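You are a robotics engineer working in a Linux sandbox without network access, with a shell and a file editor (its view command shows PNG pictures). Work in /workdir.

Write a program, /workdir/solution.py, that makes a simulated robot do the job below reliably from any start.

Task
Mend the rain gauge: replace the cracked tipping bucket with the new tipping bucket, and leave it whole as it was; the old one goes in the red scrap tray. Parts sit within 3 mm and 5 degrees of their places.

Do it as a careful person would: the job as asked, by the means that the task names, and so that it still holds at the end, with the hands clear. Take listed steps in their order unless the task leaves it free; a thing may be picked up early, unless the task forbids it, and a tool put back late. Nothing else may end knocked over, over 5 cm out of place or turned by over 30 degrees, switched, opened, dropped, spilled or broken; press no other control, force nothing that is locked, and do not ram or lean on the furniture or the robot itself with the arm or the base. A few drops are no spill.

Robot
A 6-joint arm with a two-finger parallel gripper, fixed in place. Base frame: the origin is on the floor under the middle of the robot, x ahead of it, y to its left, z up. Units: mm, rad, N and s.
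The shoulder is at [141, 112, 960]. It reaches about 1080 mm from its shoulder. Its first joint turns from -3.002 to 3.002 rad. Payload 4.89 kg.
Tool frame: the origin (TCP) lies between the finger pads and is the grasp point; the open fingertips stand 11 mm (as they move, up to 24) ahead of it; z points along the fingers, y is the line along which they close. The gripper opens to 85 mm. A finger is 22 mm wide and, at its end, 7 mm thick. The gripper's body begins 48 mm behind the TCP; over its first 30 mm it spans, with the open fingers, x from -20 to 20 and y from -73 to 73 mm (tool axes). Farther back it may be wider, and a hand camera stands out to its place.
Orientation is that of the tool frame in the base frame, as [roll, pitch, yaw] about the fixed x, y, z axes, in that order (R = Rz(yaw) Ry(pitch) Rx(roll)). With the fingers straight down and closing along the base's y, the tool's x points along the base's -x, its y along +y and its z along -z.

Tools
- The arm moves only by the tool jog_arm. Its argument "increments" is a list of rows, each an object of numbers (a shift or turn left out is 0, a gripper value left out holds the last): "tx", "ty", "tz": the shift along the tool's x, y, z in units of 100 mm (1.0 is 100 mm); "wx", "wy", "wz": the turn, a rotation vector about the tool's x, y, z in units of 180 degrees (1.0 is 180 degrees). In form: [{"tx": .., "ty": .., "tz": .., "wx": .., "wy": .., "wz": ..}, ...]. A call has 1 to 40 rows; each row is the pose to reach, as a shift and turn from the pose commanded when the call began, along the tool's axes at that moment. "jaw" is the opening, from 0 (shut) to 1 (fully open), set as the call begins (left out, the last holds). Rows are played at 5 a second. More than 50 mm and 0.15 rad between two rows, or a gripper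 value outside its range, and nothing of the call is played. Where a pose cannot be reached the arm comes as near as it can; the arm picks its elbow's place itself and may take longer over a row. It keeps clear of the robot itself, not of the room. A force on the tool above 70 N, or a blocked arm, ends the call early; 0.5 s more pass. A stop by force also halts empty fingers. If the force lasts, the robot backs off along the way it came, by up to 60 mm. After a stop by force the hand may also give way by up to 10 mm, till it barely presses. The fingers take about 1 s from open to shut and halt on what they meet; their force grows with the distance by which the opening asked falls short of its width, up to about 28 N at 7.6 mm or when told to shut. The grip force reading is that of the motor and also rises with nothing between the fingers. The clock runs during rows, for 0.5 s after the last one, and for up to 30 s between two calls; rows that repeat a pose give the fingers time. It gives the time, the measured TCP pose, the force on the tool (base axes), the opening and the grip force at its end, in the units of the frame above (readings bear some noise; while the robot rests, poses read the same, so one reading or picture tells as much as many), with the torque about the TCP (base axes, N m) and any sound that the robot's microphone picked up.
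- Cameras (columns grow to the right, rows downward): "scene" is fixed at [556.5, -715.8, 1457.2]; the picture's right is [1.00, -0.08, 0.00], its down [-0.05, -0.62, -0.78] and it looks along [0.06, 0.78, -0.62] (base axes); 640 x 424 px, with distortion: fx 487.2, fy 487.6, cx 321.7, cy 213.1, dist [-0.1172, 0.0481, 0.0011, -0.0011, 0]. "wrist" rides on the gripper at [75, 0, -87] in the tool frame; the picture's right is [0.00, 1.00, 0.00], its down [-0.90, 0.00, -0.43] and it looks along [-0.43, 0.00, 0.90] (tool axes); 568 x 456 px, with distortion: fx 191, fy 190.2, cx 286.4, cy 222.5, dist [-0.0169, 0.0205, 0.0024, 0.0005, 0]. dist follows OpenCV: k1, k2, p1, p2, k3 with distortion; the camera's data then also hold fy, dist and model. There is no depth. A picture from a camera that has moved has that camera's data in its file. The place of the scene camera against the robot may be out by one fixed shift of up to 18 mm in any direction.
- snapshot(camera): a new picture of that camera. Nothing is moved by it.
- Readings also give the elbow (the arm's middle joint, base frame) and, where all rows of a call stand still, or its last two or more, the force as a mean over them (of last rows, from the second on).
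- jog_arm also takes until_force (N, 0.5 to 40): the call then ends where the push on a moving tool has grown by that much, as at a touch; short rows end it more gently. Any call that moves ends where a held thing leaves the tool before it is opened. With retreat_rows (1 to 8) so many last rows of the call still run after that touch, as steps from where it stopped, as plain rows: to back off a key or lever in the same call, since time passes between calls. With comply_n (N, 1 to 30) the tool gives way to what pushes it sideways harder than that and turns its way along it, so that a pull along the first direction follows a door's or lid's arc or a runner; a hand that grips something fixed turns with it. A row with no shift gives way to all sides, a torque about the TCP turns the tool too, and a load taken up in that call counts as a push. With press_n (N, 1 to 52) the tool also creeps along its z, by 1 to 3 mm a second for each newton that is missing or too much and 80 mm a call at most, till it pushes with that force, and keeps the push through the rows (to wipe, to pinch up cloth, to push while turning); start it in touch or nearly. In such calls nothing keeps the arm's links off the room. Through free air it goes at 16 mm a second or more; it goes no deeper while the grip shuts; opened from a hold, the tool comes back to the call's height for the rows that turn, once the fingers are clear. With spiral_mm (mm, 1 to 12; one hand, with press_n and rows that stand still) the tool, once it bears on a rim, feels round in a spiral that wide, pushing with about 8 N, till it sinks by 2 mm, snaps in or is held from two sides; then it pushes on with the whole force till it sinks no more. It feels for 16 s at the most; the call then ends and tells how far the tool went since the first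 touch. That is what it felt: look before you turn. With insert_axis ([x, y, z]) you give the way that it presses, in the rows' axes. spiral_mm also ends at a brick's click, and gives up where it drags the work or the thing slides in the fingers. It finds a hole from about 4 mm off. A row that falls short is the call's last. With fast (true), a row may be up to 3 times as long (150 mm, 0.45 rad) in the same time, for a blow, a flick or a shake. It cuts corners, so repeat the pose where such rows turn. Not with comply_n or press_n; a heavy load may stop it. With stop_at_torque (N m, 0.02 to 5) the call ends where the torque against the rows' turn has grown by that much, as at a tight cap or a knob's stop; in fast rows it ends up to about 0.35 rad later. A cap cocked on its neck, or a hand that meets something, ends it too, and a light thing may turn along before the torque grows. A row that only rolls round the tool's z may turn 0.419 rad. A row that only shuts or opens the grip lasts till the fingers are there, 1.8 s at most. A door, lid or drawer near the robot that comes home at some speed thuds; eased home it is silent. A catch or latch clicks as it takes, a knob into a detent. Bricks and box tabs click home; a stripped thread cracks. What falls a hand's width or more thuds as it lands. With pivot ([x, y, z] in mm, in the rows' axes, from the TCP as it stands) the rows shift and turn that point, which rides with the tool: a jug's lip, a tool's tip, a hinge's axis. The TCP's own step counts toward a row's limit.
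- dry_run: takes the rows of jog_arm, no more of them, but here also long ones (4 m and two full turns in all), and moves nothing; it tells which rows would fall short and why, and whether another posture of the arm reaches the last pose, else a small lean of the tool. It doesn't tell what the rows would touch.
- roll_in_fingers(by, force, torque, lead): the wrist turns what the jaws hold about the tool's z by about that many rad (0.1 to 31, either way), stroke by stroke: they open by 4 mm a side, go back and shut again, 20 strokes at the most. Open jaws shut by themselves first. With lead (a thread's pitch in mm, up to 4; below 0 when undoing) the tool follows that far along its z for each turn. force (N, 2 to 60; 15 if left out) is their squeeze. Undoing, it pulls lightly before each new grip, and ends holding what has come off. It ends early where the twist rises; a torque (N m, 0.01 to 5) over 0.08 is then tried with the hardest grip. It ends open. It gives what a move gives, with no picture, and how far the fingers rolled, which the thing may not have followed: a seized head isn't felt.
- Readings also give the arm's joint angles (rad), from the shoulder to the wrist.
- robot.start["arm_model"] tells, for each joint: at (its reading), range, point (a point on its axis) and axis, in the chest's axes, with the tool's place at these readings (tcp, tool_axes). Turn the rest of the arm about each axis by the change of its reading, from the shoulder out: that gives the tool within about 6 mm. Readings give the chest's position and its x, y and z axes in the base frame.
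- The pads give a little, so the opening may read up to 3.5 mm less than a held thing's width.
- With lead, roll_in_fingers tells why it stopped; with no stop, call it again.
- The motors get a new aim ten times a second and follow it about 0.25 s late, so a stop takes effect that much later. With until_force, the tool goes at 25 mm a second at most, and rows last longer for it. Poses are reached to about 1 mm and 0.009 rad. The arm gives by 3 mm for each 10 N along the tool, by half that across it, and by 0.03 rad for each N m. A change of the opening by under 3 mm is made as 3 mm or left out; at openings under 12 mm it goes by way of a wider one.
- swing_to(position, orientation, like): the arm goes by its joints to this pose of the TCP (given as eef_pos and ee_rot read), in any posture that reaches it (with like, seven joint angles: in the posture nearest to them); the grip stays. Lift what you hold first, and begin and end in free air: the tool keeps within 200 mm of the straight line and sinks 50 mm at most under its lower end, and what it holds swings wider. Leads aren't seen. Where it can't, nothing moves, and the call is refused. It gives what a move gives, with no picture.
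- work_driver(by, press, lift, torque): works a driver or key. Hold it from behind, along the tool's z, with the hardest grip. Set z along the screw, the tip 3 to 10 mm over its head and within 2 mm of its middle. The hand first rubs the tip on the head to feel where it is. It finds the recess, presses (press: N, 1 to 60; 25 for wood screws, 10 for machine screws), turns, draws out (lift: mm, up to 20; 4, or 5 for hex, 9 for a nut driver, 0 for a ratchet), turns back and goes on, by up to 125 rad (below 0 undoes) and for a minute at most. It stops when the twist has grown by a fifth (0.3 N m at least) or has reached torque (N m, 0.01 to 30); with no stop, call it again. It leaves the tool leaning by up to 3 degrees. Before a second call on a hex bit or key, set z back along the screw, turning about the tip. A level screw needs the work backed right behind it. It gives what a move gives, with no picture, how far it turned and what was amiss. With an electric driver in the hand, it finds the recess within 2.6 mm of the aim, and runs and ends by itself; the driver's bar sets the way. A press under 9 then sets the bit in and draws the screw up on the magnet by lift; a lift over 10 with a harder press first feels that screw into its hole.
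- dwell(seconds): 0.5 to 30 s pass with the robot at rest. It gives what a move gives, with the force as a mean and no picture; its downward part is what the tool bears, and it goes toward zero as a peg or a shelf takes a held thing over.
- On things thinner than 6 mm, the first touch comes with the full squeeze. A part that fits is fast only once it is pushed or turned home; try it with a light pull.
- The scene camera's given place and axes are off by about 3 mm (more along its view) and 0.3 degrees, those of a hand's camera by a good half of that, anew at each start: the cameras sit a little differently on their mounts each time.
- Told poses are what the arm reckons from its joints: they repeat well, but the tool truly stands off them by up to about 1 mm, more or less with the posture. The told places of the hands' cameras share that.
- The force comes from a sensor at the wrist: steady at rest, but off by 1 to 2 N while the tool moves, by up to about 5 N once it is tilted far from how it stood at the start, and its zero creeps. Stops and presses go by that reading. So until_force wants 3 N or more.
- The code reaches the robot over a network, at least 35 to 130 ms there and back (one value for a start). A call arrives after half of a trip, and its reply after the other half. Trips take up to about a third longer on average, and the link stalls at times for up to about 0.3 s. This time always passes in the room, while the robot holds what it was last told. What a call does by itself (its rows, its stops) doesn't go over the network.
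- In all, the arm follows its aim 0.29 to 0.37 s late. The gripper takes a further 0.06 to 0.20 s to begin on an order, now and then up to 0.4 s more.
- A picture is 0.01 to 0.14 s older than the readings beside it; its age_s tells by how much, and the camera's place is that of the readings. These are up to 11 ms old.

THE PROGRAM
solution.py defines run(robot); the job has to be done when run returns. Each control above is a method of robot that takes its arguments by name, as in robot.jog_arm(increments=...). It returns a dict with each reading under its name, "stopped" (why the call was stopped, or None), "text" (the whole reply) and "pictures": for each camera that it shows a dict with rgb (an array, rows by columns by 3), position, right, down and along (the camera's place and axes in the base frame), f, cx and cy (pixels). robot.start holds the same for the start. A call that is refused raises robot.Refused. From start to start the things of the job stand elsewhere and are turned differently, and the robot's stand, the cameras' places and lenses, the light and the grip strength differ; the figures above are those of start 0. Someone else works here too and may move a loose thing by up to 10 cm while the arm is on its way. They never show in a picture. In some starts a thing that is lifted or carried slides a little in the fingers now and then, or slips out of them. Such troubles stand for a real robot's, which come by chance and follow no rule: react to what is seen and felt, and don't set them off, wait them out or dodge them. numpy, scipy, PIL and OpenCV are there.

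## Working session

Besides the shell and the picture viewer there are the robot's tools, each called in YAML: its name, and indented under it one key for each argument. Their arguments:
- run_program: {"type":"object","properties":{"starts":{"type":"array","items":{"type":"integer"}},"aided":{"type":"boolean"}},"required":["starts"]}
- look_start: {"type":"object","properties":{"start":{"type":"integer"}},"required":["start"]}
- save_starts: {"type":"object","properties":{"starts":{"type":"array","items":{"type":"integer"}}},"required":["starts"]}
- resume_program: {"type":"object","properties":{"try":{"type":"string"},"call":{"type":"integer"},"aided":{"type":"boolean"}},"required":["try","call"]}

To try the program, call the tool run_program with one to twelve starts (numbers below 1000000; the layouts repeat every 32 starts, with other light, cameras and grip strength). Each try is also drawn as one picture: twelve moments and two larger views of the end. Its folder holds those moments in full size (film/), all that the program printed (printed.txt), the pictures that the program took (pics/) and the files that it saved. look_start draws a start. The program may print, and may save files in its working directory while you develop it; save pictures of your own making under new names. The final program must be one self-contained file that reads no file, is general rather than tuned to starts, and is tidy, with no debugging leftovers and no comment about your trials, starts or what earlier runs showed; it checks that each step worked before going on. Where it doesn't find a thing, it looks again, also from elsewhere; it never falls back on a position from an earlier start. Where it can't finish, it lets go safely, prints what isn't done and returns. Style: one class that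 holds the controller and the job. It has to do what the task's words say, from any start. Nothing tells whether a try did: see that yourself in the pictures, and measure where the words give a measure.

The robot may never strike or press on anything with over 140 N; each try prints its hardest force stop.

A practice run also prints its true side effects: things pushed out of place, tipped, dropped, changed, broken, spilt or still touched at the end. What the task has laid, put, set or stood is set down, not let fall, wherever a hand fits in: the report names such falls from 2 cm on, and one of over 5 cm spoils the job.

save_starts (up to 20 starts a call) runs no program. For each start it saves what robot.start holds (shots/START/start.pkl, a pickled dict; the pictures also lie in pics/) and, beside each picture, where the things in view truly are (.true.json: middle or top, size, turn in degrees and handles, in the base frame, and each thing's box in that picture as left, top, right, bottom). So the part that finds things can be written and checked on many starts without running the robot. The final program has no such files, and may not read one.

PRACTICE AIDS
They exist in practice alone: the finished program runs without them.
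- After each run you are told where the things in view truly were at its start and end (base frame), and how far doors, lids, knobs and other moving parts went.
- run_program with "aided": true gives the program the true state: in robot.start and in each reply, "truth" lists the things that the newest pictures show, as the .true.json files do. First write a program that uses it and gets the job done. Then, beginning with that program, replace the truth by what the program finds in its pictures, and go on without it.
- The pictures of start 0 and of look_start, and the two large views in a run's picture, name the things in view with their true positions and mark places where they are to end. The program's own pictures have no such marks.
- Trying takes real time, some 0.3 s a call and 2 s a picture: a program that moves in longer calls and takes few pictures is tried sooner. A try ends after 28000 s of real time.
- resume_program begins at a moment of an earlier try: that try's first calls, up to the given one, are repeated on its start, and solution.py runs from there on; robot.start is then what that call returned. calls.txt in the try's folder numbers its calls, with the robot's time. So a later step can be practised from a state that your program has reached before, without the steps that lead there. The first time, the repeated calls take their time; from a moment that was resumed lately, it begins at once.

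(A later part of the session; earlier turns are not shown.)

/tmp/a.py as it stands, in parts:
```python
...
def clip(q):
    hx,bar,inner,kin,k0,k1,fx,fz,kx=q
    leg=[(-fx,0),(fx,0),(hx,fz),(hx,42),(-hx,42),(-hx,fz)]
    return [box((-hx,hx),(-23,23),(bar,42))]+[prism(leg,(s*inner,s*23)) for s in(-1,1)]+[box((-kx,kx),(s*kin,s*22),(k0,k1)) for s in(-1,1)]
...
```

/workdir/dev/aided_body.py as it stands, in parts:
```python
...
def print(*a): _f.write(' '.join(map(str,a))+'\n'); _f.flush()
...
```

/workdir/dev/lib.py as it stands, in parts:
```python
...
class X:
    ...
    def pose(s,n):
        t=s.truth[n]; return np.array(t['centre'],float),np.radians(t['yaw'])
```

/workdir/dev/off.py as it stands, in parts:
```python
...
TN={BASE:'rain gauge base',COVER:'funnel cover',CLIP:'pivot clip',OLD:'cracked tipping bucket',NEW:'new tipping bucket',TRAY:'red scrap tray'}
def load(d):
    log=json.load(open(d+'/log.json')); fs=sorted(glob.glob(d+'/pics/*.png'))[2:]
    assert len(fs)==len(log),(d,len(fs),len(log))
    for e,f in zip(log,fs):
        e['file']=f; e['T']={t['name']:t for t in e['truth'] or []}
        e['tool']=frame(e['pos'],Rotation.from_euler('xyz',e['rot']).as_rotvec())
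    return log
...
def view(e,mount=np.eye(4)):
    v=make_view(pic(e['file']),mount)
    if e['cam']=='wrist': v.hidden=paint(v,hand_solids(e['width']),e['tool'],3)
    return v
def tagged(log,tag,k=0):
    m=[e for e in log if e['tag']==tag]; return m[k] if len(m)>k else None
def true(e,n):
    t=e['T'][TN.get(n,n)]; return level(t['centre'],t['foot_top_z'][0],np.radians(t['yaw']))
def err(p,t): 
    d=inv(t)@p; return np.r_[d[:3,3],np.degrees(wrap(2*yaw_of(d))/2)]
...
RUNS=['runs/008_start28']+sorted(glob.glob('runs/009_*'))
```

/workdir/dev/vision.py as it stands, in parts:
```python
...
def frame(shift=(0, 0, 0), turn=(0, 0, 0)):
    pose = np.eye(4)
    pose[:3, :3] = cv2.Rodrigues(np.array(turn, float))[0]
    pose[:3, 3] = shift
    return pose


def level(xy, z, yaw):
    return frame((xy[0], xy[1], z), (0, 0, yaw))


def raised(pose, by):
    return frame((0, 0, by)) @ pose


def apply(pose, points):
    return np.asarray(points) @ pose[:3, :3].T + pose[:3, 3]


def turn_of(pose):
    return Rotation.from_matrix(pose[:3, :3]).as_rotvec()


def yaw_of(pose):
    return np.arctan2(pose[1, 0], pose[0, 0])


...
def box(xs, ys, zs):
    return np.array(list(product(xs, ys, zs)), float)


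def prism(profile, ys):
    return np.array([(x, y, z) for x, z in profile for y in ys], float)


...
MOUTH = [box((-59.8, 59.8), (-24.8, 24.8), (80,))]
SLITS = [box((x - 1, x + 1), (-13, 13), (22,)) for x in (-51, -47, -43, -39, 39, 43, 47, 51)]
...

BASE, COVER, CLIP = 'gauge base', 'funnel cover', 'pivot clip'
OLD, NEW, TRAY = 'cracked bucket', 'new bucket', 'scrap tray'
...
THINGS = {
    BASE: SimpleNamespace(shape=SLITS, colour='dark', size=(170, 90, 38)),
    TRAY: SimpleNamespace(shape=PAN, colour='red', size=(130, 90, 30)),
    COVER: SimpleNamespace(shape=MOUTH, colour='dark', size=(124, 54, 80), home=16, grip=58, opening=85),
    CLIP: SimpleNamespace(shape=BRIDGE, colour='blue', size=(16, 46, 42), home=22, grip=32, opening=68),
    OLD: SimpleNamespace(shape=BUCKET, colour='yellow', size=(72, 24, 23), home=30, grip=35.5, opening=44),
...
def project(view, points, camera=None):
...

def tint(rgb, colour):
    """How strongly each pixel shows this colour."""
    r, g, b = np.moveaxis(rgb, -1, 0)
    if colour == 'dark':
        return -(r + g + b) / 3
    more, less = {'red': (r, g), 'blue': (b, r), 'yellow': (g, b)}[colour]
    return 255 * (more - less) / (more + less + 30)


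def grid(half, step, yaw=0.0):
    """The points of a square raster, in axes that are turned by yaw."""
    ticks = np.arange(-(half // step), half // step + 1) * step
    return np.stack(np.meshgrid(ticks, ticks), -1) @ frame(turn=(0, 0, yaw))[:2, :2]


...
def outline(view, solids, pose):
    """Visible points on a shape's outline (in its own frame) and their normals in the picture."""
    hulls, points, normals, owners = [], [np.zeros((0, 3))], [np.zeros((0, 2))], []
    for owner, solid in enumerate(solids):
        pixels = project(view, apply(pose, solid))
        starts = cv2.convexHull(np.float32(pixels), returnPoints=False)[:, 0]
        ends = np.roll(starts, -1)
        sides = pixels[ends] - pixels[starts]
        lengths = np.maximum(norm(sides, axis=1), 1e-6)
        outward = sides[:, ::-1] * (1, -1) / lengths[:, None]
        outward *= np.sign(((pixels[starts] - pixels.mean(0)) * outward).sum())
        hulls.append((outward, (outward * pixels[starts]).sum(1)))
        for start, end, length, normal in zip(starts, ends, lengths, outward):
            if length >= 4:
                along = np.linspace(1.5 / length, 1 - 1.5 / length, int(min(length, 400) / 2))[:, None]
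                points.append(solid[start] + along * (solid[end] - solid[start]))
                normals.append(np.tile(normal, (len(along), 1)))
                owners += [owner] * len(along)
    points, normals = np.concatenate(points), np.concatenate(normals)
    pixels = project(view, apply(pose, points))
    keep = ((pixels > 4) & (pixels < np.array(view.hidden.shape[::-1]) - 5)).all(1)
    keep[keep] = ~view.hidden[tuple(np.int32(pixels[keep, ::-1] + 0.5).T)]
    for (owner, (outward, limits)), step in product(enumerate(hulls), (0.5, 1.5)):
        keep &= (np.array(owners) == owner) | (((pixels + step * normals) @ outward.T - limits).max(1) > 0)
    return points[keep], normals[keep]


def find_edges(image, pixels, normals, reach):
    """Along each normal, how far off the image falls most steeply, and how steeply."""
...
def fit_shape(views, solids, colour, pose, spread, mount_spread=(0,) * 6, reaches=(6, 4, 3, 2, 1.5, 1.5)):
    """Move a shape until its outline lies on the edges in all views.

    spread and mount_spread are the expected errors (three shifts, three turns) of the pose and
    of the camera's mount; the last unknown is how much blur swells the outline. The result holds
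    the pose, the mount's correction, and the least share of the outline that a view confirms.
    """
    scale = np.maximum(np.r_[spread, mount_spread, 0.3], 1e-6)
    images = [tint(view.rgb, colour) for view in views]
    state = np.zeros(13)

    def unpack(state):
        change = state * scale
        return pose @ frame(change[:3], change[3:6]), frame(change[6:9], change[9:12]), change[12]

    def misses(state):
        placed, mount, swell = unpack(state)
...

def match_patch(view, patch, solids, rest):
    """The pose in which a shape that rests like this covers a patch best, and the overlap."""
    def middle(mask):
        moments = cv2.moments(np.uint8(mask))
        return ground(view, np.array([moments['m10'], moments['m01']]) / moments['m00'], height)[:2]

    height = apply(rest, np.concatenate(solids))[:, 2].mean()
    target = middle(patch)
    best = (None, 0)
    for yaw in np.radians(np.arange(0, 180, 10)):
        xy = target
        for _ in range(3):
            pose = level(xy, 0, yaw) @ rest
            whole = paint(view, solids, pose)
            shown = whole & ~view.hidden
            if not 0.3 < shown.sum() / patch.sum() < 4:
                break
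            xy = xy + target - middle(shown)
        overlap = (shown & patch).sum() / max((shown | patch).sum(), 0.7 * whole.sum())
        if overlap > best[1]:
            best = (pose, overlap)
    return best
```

```bash
cd /workdir
cat >> dev/off.py <<'E'
def calib(log):
    es=[tagged(log,t) for t in('survey','side cover','high funnel cover','at funnel cover')]
    T=true(es[1],COVER); P0=level(T[:2,3],754,yaw_of(es[3]['tool']))
    a=fit_shape([view(e) for e in es[:3]],MOUTH,'dark',P0,[5,5,0,0,0,.05],[2.5,2.5,2.5,.003,.003,.003],reaches=(8,6,4,3,2,1.5,1.5))
    b=fit_shape([view(e,a.mount) for e in es],MOUTH,'dark',a.pose,[2,2,0,0,0,.01],[2,2,2,.002,.002,.002]); b.mount=a.mount@b.mount
    lens=np.mean([inv(e['tool'])@view(e).told for e in log if e['cam']=='wrist'],0)
    for e in log:
        if e['cam']=='wrist': e['tool']=view(e).told@inv(lens)
    return b
E
cat > /tmp/t8.py <<'E'
from off import *
import vision,collections
DOWN=frame(turn=(np.pi,0,0))
old=vision.tint
def lin(rgb,c):
    if c=='blue': return 1.5*(rgb[...,2]-rgb[...,0])
    if c=='yellow': return 1.5*(rgb[...,1]-rgb[...,2])
    return old(rgb,c)
def mix(rgb,c):
    if c=='blue': return 1.5*(rgb[...,2]-1.3*rgb[...,0])
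    return lin(rgb,c)
logs=[load(r) for r in RUNS]; logs=[l for l in logs if len(l)>50]; cs=[calib(l) for l in logs]
for feat in (old,lin,mix):
  vision.tint=feat; print('=====',feat.__name__)
  for name,k in ((CLIP,0),(CLIP,1),(OLD,0),(NEW,0)):
    th=THINGS[name]; rows=[]; sup=[]; inh=[]
    for log,c in zip(logs,cs):
        m=c.mount; es=[tagged(log,t+TN[name],k) for t in('high ','look ','at ','gripped ')]; T=true(es[0],name); T=level(T[:2,3],T[2,3],yaw_of(es[2]['tool']))
        fs=[fit_shape([view(e,m)],th.shape,th.colour,T,[3,3,0,0,0,.05]) for e in es]
        ref=c.pose if (name,k) in((CLIP,0),(OLD,0)) else fs[0].pose
        rows.append([err(f.pose,ref)[[0,1,3]] for f in fs]); sup.append([f.support for f in fs])
        e=es[3]; held=inv(e['tool'])@fs[3].pose; r=[]
        for tag in('lifted ','carried ','hover '):
            e=tagged(log,tag+TN[name],k)
            f=fit_shape([view(e,m)],[apply(held,s) for s in th.shape],th.colour,e['tool'],[2,.3,3,.001,.05,.003]); d=inv(e['tool'])@f.pose
            pts=outline(view(e,m),th.shape,e['tool']@held)[0]; px=project(view(e,m),apply(f.pose@held,pts))-project(view(e,m),apply(e['tool']@held,pts))
            r.append([(d@held)[0,3]-held[0,3],(d@held)[2,3]-held[2,3],np.degrees(turn_of(d)[1]),np.sqrt((px**2).sum(1).mean())])
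        inh.append(r)
    rows=np.array(rows); print(name,k,'mean',rows.mean(0).round(2).tolist(),'\n    std',rows.std(0).round(2).tolist(),'sup',np.min(sup,0)); inh=np.array(inh)
    print('    inhand mean',inh.mean(0).round(2).tolist(),'\n    std',inh.std(0).round(2).tolist(),'maxpx',inh[...,3].max(0))
E
PYTHONPATH=$PYTHONPATH:dev python3 /tmp/t8.py
```

```text
===== tint
pivot clip 0 mean [[0.24, 0.12, -0.12], [0.52, 0.19, -0.07], [0.84, -0.39, 0.0], [0.9, 0.0, -0.01]] 
    std [[0.15, 0.33, 0.08], [0.28, 0.41, 0.18], [0.22, 0.46, 0.26], [0.23, 0.18, 0.22]] sup [0.72 0.64 0.58 0.7 ]
    inhand mean [[-0.62, 0.75, 0.95, 0.7], [-0.83, 0.73, 0.42, 0.65], [-0.6, 0.37, 0.39, 0.71]] 
    std [[0.38, 0.27, 0.65, 0.19], [0.2, 0.22, 0.19, 0.21], [0.38, 0.56, 0.34, 0.19]] maxpx [0.94 1.02 0.99]
pivot clip 1 mean [[-0.0, 0.0, 0.0], [0.27, -0.03, -0.03], [0.57, -0.19, 0.03], [0.44, 0.28, -0.02]] 
    std [[0.0, 0.0, 0.0], [0.31, 0.23, 0.26], [0.4, 0.25, 0.22], [0.34, 0.34, 0.36]] sup [0.97 0.93 0.71 0.92]
    inhand mean [[-0.47, 0.61, 0.25, 0.24], [-0.06, 0.34, 0.42, 0.22], [-0.19, -0.32, -1.47, 0.58]] 
    std [[0.17, 0.23, 0.13, 0.06], [0.44, 0.21, 0.49, 0.12], [0.21, 0.3, 0.32, 0.12]] maxpx [0.35 0.42 0.74]
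cracked bucket 0 mean [[0.01, -0.22, -0.11], [-0.14, 0.31, -0.04], [0.13, -0.38, 0.13], [-0.1, 0.02, -0.28]] 
    std [[0.24, 0.33, 0.2], [0.16, 0.92, 0.43], [0.22, 0.56, 0.46], [0.31, 0.92, 0.33]] sup [0.58 0.59 0.62 0.61]
    inhand mean [[-0.5, 0.78, 0.09, 0.42], [0.59, -0.19, 0.12, 0.77], [0.44, -1.02, -0.87, 0.81]] 
    std [[0.27, 0.41, 0.45, 0.13], [0.82, 1.17, 1.15, 0.22], [0.8, 0.69, 0.59, 0.32]] maxpx [0.6  1.09 1.34]
new bucket 0 mean [[-0.0, -0.0, 0.0], [0.14, -0.1, 0.08], [0.17, -0.15, 0.04], [0.14, 0.09, 0.15]] 
    std [[0.0, 0.0, 0.0], [0.18, 0.24, 0.24], [0.11, 0.2, 0.17], [0.14, 0.48, 0.23]] sup [0.91 0.62 0.69 0.62]
    inhand mean [[-0.26, 0.43, 0.13, 0.23], [-0.31, 0.45, 0.11, 0.25], [-0.21, 0.38, 0.27, 0.24]] 
    std [[0.11, 0.27, 0.26, 0.07], [0.11, 0.23, 0.28, 0.08], [0.1, 0.19, 0.26, 0.08]] maxpx [0.32 0.41 0.35]
===== lin
pivot clip 0 mean [[-0.01, 0.07, -0.01], [0.3, 0.0, -0.01], [0.59, -0.22, 0.05], [0.63, 0.06, 0.04]] 
    std [[0.15, 0.2, 0.1], [0.19, 0.18, 0.11], [0.13, 0.32, 0.25], [0.22, 0.19, 0.2]] sup [0.98 0.83 0.62 0.79]
    inhand mean [[-0.39, 0.5, 0.53, 0.38], [-0.44, 0.41, 0.24, 0.35], [-0.34, 0.29, 0.26, 0.36]] 
    std [[0.24, 0.29, 0.34, 0.14], [0.23, 0.21, 0.14, 0.14], [0.29, 0.42, 0.24, 0.1]] maxpx [0.62 0.59 0.5 ]
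pivot clip 1 mean [[-0.0, -0.0, 0.0], [0.34, -0.03, -0.06], [0.57, 0.03, -0.01], [0.47, 0.27, -0.06]] 
    std [[0.0, 0.0, 0.0], [0.28, 0.2, 0.16], [0.36, 0.19, 0.2], [0.36, 0.31, 0.27]] sup [0.95 0.95 0.71 0.87]
    inhand mean [[-0.36, 0.43, 0.13, 0.19], [-0.3, 0.42, 0.08, 0.2], [-0.29, 0.28, -0.29, 0.23]] 
    std [[0.12, 0.11, 0.13, 0.02], [0.17, 0.18, 0.16, 0.06], [0.2, 0.23, 0.09, 0.06]] maxpx [0.23 0.34 0.31]
cracked bucket 0 mean [[-0.15, -0.0, -0.16], [-0.13, 0.15, -0.06], [-0.02, 0.09, -0.02], [-0.08, 0.19, -0.11]] 
    std [[0.19, 0.28, 0.15], [0.11, 0.33, 0.11], [0.16, 0.25, 0.07], [0.25, 0.64, 0.31]] sup [0.93 0.96 0.9  0.87]
    inhand mean [[0.29, -0.67, 0.95, 0.43], [0.73, -1.35, 1.19, 0.45], [0.74, -1.65, 1.28, 0.62]] 
    std [[0.14, 0.34, 0.32, 0.14], [0.24, 0.27, 0.51, 0.15], [0.27, 0.34, 0.49, 0.18]] maxpx [0.71 0.67 0.9 ]
new bucket 0 mean [[-0.0, -0.0, 0.0], [0.14, -0.1, 0.08], [0.17, -0.15, 0.04], [0.14, 0.09, 0.15]] 
    std [[0.0, 0.0, 0.0], [0.18, 0.24, 0.24], [0.11, 0.2, 0.17], [0.14, 0.48, 0.23]] sup [0.91 0.62 0.69 0.62]
    inhand mean [[-0.26, 0.43, 0.13, 0.23], [-0.31, 0.45, 0.11, 0.25], [-0.21, 0.38, 0.27, 0.24]] 
    std [[0.11, 0.27, 0.26, 0.07], [0.11, 0.23, 0.28, 0.08], [0.1, 0.19, 0.26, 0.08]] maxpx [0.32 0.41 0.35]
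===== mix
pivot clip 0 mean [[0.01, 0.07, -0.04], [0.28, 0.04, 0.03], [0.39, -0.13, 0.02], [0.53, 0.06, 0.02]] 
    std [[0.14, 0.18, 0.1], [0.17, 0.13, 0.09], [0.11, 0.13, 0.25], [0.21, 0.16, 0.13]] sup [0.91 0.86 0.68 0.8 ]
    inhand mean [[-0.4, 0.55, 0.43, 0.31], [-0.35, 0.42, 0.24, 0.27], [-0.28, 0.32, 0.24, 0.27]] 
    std [[0.19, 0.16, 0.15, 0.11], [0.22, 0.21, 0.11, 0.12], [0.21, 0.21, 0.14, 0.09]] maxpx [0.49 0.44 0.39]
pivot clip 1 mean [[0.0, 0.0, 0.0], [0.3, -0.02, -0.05], [0.51, -0.04, -0.03], [0.41, 0.26, -0.04]] 
    std [[0.0, 0.0, 0.0], [0.3, 0.19, 0.23], [0.38, 0.18, 0.22], [0.36, 0.36, 0.32]] sup [0.98 0.98 0.71 0.89]
    inhand mean [[-0.32, 0.42, 0.13, 0.17], [-0.37, 0.43, 0.02, 0.18], [-0.24, 0.23, -0.22, 0.2]] 
    std [[0.23, 0.22, 0.09, 0.08], [0.25, 0.23, 0.17, 0.09], [0.21, 0.23, 0.15, 0.05]] maxpx [0.36 0.35 0.28]
cracked bucket 0 mean [[-0.15, -0.0, -0.16], [-0.13, 0.15, -0.06], [-0.02, 0.09, -0.02], [-0.08, 0.19, -0.11]] 
    std [[0.19, 0.28, 0.15], [0.11, 0.33, 0.11], [0.16, 0.25, 0.07], [0.25, 0.64, 0.31]] sup [0.93 0.96 0.9  0.87]
    inhand mean [[0.29, -0.67, 0.95, 0.43], [0.73, -1.35, 1.19, 0.45], [0.74, -1.65, 1.28, 0.62]] 
    std [[0.14, 0.34, 0.32, 0.14], [0.24, 0.27, 0.51, 0.15], [0.27, 0.34, 0.49, 0.18]] maxpx [0.71 0.67 0.9 ]
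new bucket 0 mean [[-0.0, -0.0, 0.0], [0.14, -0.1, 0.08], [0.17, -0.15, 0.04], [0.14, 0.09, 0.15]] 
    std [[0.0, 0.0, 0.0], [0.18, 0.24, 0.24], [0.11, 0.2, 0.17], [0.14, 0.48, 0.23]] sup [0.91 0.62 0.69 0.62]
    inhand mean [[-0.26, 0.43, 0.13, 0.23], [-0.31, 0.45, 0.11, 0.25], [-0.21, 0.38, 0.27, 0.24]] 
    std [[0.11, 0.27, 0.26, 0.07], [0.11, 0.23, 0.28, 0.08], [0.1, 0.19, 0.26, 0.08]] maxpx [0.32 0.41 0.35]
```

```bash
cd /workdir; python3 - <<'E'
import re
s=open('dev/vision.py').read()
a=s.index("def tint(rgb, colour):"); b=s.index("def grid(")
s=s[:a]+s[b:]
s=s.replace("""BASE, COVER, CLIP = 'gauge base'""","""# Weights of red, green and blue that make a thing stand out from what is behind it.
DARK, RED, BLUE, YELLOW = (-0.33, -0.33, -0.33), (1, -1, 0), (-1.8, 0, 1.5), (0, 1.5, -1.5)

BASE, COVER, CLIP = 'gauge base'""")
for c in('dark','red','blue','yellow'): s=s.replace(f"colour='{c}'",f"colour={c.upper()}")
s=s.replace("images = [tint(view.rgb, colour) for view in views]","images = [view.rgb @ np.float32(colour) for view in views]")
a=s.index("    if colour == 'dark':\n        mask = rgb.max"); b=s.index("def match_patch(")
s=s[:a]+'''    if colour == DARK:
        masks = [(rgb.max(2) < limit) & (beyond < 0) for limit in (60, 90)]
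    else:
        tinted = rgb @ colour / (rgb.mean(2) + 15) > {RED: 0.5, BLUE: 0.2, YELLOW: 0.3}[colour]
        masks = [tinted & (beyond < (-5 if colour == YELLOW else 40))]
    patches = []
    for mask in masks:
        mask = cv2.morphologyEx(np.uint8(mask & ~view.hidden), cv2.MORPH_CLOSE, np.ones((3, 3), np.uint8))
        for contour in cv2.findContours(mask, cv2.RETR_EXTERNAL, cv2.CHAIN_APPROX_NONE)[0]:
            in_picture = contour.min() > 0 and (contour < np.array(mask.shape[::-1]) - 1).all()
            if in_picture and cv2.contourArea(contour) > 60:
                patches.append(cv2.drawContours(np.zeros_like(mask), [contour], 0, 1, -1) > 0)
    return patches


'''+s[b:]
open('dev/vision.py','w').write(s)
E
sed -i "s/'dark'/DARK/g" dev/off.py
cat > /tmp/t9.py <<'E'
from off import *
import vision
for hx,hy in((59.8,24.8),(60,25),(59.8,25),(60,24.9)):
  MOUTH[0]=box((-hx,hx),(-hy,hy),(80,)); print('=====',hx,hy)
  logs=[load(r) for r in RUNS]; logs=[l for l in logs if len(l)>50]; cs=[calib(l) for l in logs]; print(np.array([c.support for c in cs]),np.mean([c.mount[:3,3] for c in cs],0))
  for name,k in ((COVER,1),(CLIP,0),(CLIP,1),(NEW,0)):
    th=THINGS[name]; rows=[]; 
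    for log,c in zip(logs,cs):
        m=c.mount; es=[tagged(log,t+TN[name],k) for t in('high ','at ')]; T=true(es[0],name); T=level(T[:2,3],T[2,3],yaw_of(es[1]['tool']))
        fs=[fit_shape([view(e,m)],th.shape,th.colour,T,[3,3,0,0,0,.05]) for e in es]
        f=fit_shape([view(es[1],m)],th.shape,th.colour,T,[3,3,3,0,0,.05])
        rows.append([err(fs[1].pose,fs[0].pose)[0],*err(f.pose,fs[0].pose)[[0,2]]])
    print(name,k,'at-high x, free z: x,z',np.mean(rows,0),np.std(rows,0))
  rows=[]
  for log,c in zip(logs,cs):
    P=raised(c.pose,-16)
    rows.append([err(fit_shape([view(tagged(log,*t),c.mount)],SLITS,DARK,P,[1,1,0,0,0,.02],reaches=(1.5,1.5,1)).pose,P)[[0,1,3]] for t in(('high pivot clip',0),('empty seat',0),('hover new tipping bucket',0),('hover pivot clip',1))])
  print('slits',np.mean(rows,0).round(2).tolist(),np.std(rows,0).round(2).tolist())
E
PYTHONPATH=$PYTHONPATH:dev python3 /tmp/t9.py
```

```text
===== 59.8 24.8
[0.99 0.96 0.95 0.88 0.92 1.   0.95 1.  ] [-0.24  0.31 -0.34]
funnel cover 1 at-high x, free z: x,z [-0.05 -0.26 -0.43] [0.15 0.12 0.18]
pivot clip 0 at-high x, free z: x,z [ 0.4  -0.73 -1.36] [0.13 0.14 0.17]
pivot clip 1 at-high x, free z: x,z [ 0.54 -0.55 -1.19] [0.38 0.34 0.21]
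new bucket 0 at-high x, free z: x,z [ 0.17 -0.09 -0.65] [0.11 0.18 0.78]
slits [[0.02, -0.0, -0.0], [0.12, -0.0, -0.0], [0.11, -0.0, -0.02], [0.07, -0.0, -0.05]] [[0.19, 0.0, 0.03], [0.17, 0.0, 0.04], [0.16, 0.0, 0.04], [0.14, 0.0, 0.07]]
===== 60 25
[0.99 0.96 0.94 0.87 0.86 1.   0.92 0.98] [-0.18  0.2  -0.73]
funnel cover 1 at-high x, free z: x,z [-0.03 -0.33 -0.62] [0.13 0.12 0.17]
pivot clip 0 at-high x, free z: x,z [ 0.27 -0.54 -1.03] [0.09 0.13 0.15]
pivot clip 1 at-high x, free z: x,z [ 0.39 -0.36 -0.85] [0.36 0.33 0.21]
new bucket 0 at-high x, free z: x,z [ 0.15  0.04 -0.38] [0.12 0.19 0.9 ]
slits [[0.11, -0.0, -0.0], [0.19, -0.0, -0.01], [0.21, -0.0, -0.02], [0.18, -0.0, -0.04]] [[0.18, 0.0, 0.03], [0.18, 0.0, 0.04], [0.15, 0.0, 0.04], [0.15, 0.0, 0.07]]
===== 59.8 25
[0.99 0.94 0.92 0.86 0.87 1.   0.86 0.97] [-0.15  0.37 -0.67]
funnel cover 1 at-high x, free z: x,z [-0.01 -0.31 -0.63] [0.13 0.11 0.16]
pivot clip 0 at-high x, free z: x,z [ 0.24 -0.59 -1.05] [0.08 0.14 0.16]
pivot clip 1 at-high x, free z: x,z [ 0.35 -0.43 -0.88] [0.35 0.33 0.21]
new bucket 0 at-high x, free z: x,z [ 0.1  -0.04 -0.43] [0.11 0.17 0.85]
slits [[0.01, -0.0, -0.0], [0.06, -0.0, -0.01], [0.08, -0.0, -0.02], [0.03, -0.0, -0.04]] [[0.18, 0.0, 0.03], [0.18, 0.0, 0.04], [0.15, 0.0, 0.04], [0.15, 0.0, 0.07]]
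===== 60 24.9
[0.99 0.96 0.95 0.87 0.9  1.   0.95 0.99] [-0.2   0.18 -0.59]
funnel cover 1 at-high x, free z: x,z [-0.06 -0.3  -0.5 ] [0.14 0.12 0.17]
pivot clip 0 at-high x, free z: x,z [ 0.32 -0.6  -1.16] [0.09 0.13 0.16]
pivot clip 1 at-high x, free z: x,z [ 0.46 -0.42 -0.99] [0.37 0.34 0.21]
new bucket 0 at-high x, free z: x,z [ 0.18  0.01 -0.47] [0.12 0.19 0.85]
slits [[0.12, -0.0, -0.0], [0.22, -0.0, -0.0], [0.23, -0.0, -0.02], [0.2, -0.0, -0.04]] [[0.19, 0.0, 0.03], [0.17, 0.0, 0.04], [0.16, 0.0, 0.04], [0.14, 0.0, 0.07]]
```

```bash
cd /workdir; python3 - <<'E'
s=open('dev/vision.py').read()
s=s.replace("""            if length >= 4:
                along = np.linspace(1.5 / length, 1 - 1.5 / length, int(min(length, 400) / 2))[:, None]
""","""            if length > 1:
                count = int(np.clip((length - 1) / 2, 1, 200))
                along = 0.5 + (np.arange(count)[:, None] - (count - 1) / 2) * (length - 1) / count / length
""")
open('dev/vision.py','w').write(s)
E
cat > /tmp/t10.py <<'E'
from off import *
import vision
from scipy.optimize import least_squares
MOUTH[0]=box((-59.8,59.8),(-24.8,24.8),(80.5,))
logs=[load(r) for r in RUNS]; logs=[l for l in logs if len(l)>50]; cs=[calib(l) for l in logs]
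def bridge(p):
    hx,hy,top,bar,leg,ky,k0,foot=p
    LEG=[(-foot,0),(foot,0),(hx,3),(hx,top),(-hx,top),(-hx,3)]
    return [box((-hx,hx),(-hy,hy),(bar,top))]+[prism(LEG,(leg*s,hy*s)) for s in(-1,1)]+[box((-hx,hx),(ky*s,22*s),(k0,k0+3)) for s in(-1,1)]
p=np.array([8,23,42,35.8,19.3,14,16.6,6.6])
data=[]
for log,c in zip(logs,cs):
    for tags in ([('high pivot clip',1),('look pivot clip',1),('at pivot clip',1),('left pivot clip',0)],[('high pivot clip',0),('look pivot clip',0)]):
        es=[tagged(log,*t) for t in tags]; T=true(es[0],CLIP); data.append(([view(e,c.mount) for e in es],level(T[:2,3],T[2,3],yaw_of(es[0]['tool']))))
for it in range(3):
    A=[];B=[]
    for vs,T in data:
        f=fit_shape(vs,bridge(p),BLUE,T,[3,3,0,0,0,.05]); rows=[];rs=[]
        for v in vs:
            S=bridge(p); pts,n=outline(v,S,f.pose); px=project(v,apply(f.pose,pts)); off,st=find_edges(v.rgb@np.float32(BLUE),px,n,1.5); ok=(st>6)&(abs(off)<1.2)
            V=np.concatenate(S); J=[]
            # affine weights of each point in its solid's edge
            W=np.zeros((len(pts),len(V))); k=0; best=np.full(len(pts),1e9)
            for s in S:
                for a in range(len(s)):
                    for b in range(a):
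                        d=s[b]-s[a]; t=np.clip((pts-s[a])@d/max(d@d,1e-9),0,1); r=norm(s[a]+t[:,None]*d-pts,axis=1); u=r<best-1e-9
                        W[u]=0; W[u,k+a]=1-t[u]; W[u,k+b]=t[u]; best[u]=r[u]
                k+=len(s)
            for j in range(8): J.append(((project(v,apply(f.pose,W@np.concatenate(bridge(p+np.eye(8)[j]*.01))))-px)*n).sum(1)/.01)
            J.append(np.ones(len(px)))
            for d in([.01,0,0,0,0,0],[0,.01,0,0,0,0],[0,0,0,0,0,.001]): J.append(((project(v,apply(f.pose@frame(d[:3],d[3:]),pts))-px)*n).sum(1)/.01)
            rows.append(np.array(J).T[ok]); rs.append(off[ok])
        J=np.vstack(rows); r=np.concatenate(rs); Q=np.linalg.qr(J[:,9:])[0]; A.append(J[:,:9]-Q@(Q.T@J[:,:9])); B.append(r-Q@(Q.T@r))
    A=np.vstack(A);B=np.concatenate(B); d=np.linalg.solve(A.T@A+np.eye(9),A.T@B); p+=d[:8]; print(p,d[8],B.std(),(B-A@d).std())
rows=[]
for log,c in zip(logs,cs):
    P=raised(c.pose,-16)
    fs=[fit_shape([view(tagged(log,*t),c.mount)],SLITS,DARK,P@frame((.3,.5,0)),[1,1,0,0,0,.02],reaches=(1.5,1.5,1)) for t in(('high pivot clip',0),('empty seat',0),('hover new tipping bucket',0),('hover pivot clip',1))]
    rows.append([[*err(f.pose,P)[[0,1,3]],f.support] for f in fs])
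print('slits',np.mean(rows,0).round(2).tolist(),np.std(rows,0).round(2).tolist())
E
PYTHONPATH=$PYTHONPATH:dev python3 /tmp/t10.py
```

```text
[ 8.01 22.93 41.66 35.3  19.58 13.8  16.61  7.17] -0.02569581433184328 0.2969342108290637 0.24897920606557405
[ 8.01 22.97 41.6  35.17 19.7  13.8  16.47  7.18] -0.051383279861074015 0.25525266059158647 0.2531269889718818
[ 8.02 22.98 41.6  35.16 19.76 13.8  16.46  7.2 ] -0.059334748557310135 0.2550634637182225 0.25466029776595106
slits [[-0.05, 0.19, -0.04, 0.91], [-0.02, 0.09, -0.03, 1.0], [0.01, 0.18, -0.14, 0.57], [-0.04, 0.21, -0.14, 0.59]] [[0.19, 0.13, 0.06, 0.02], [0.17, 0.13, 0.02, 0.0], [0.16, 0.12, 0.04, 0.0], [0.14, 0.1, 0.06, 0.01]]
```

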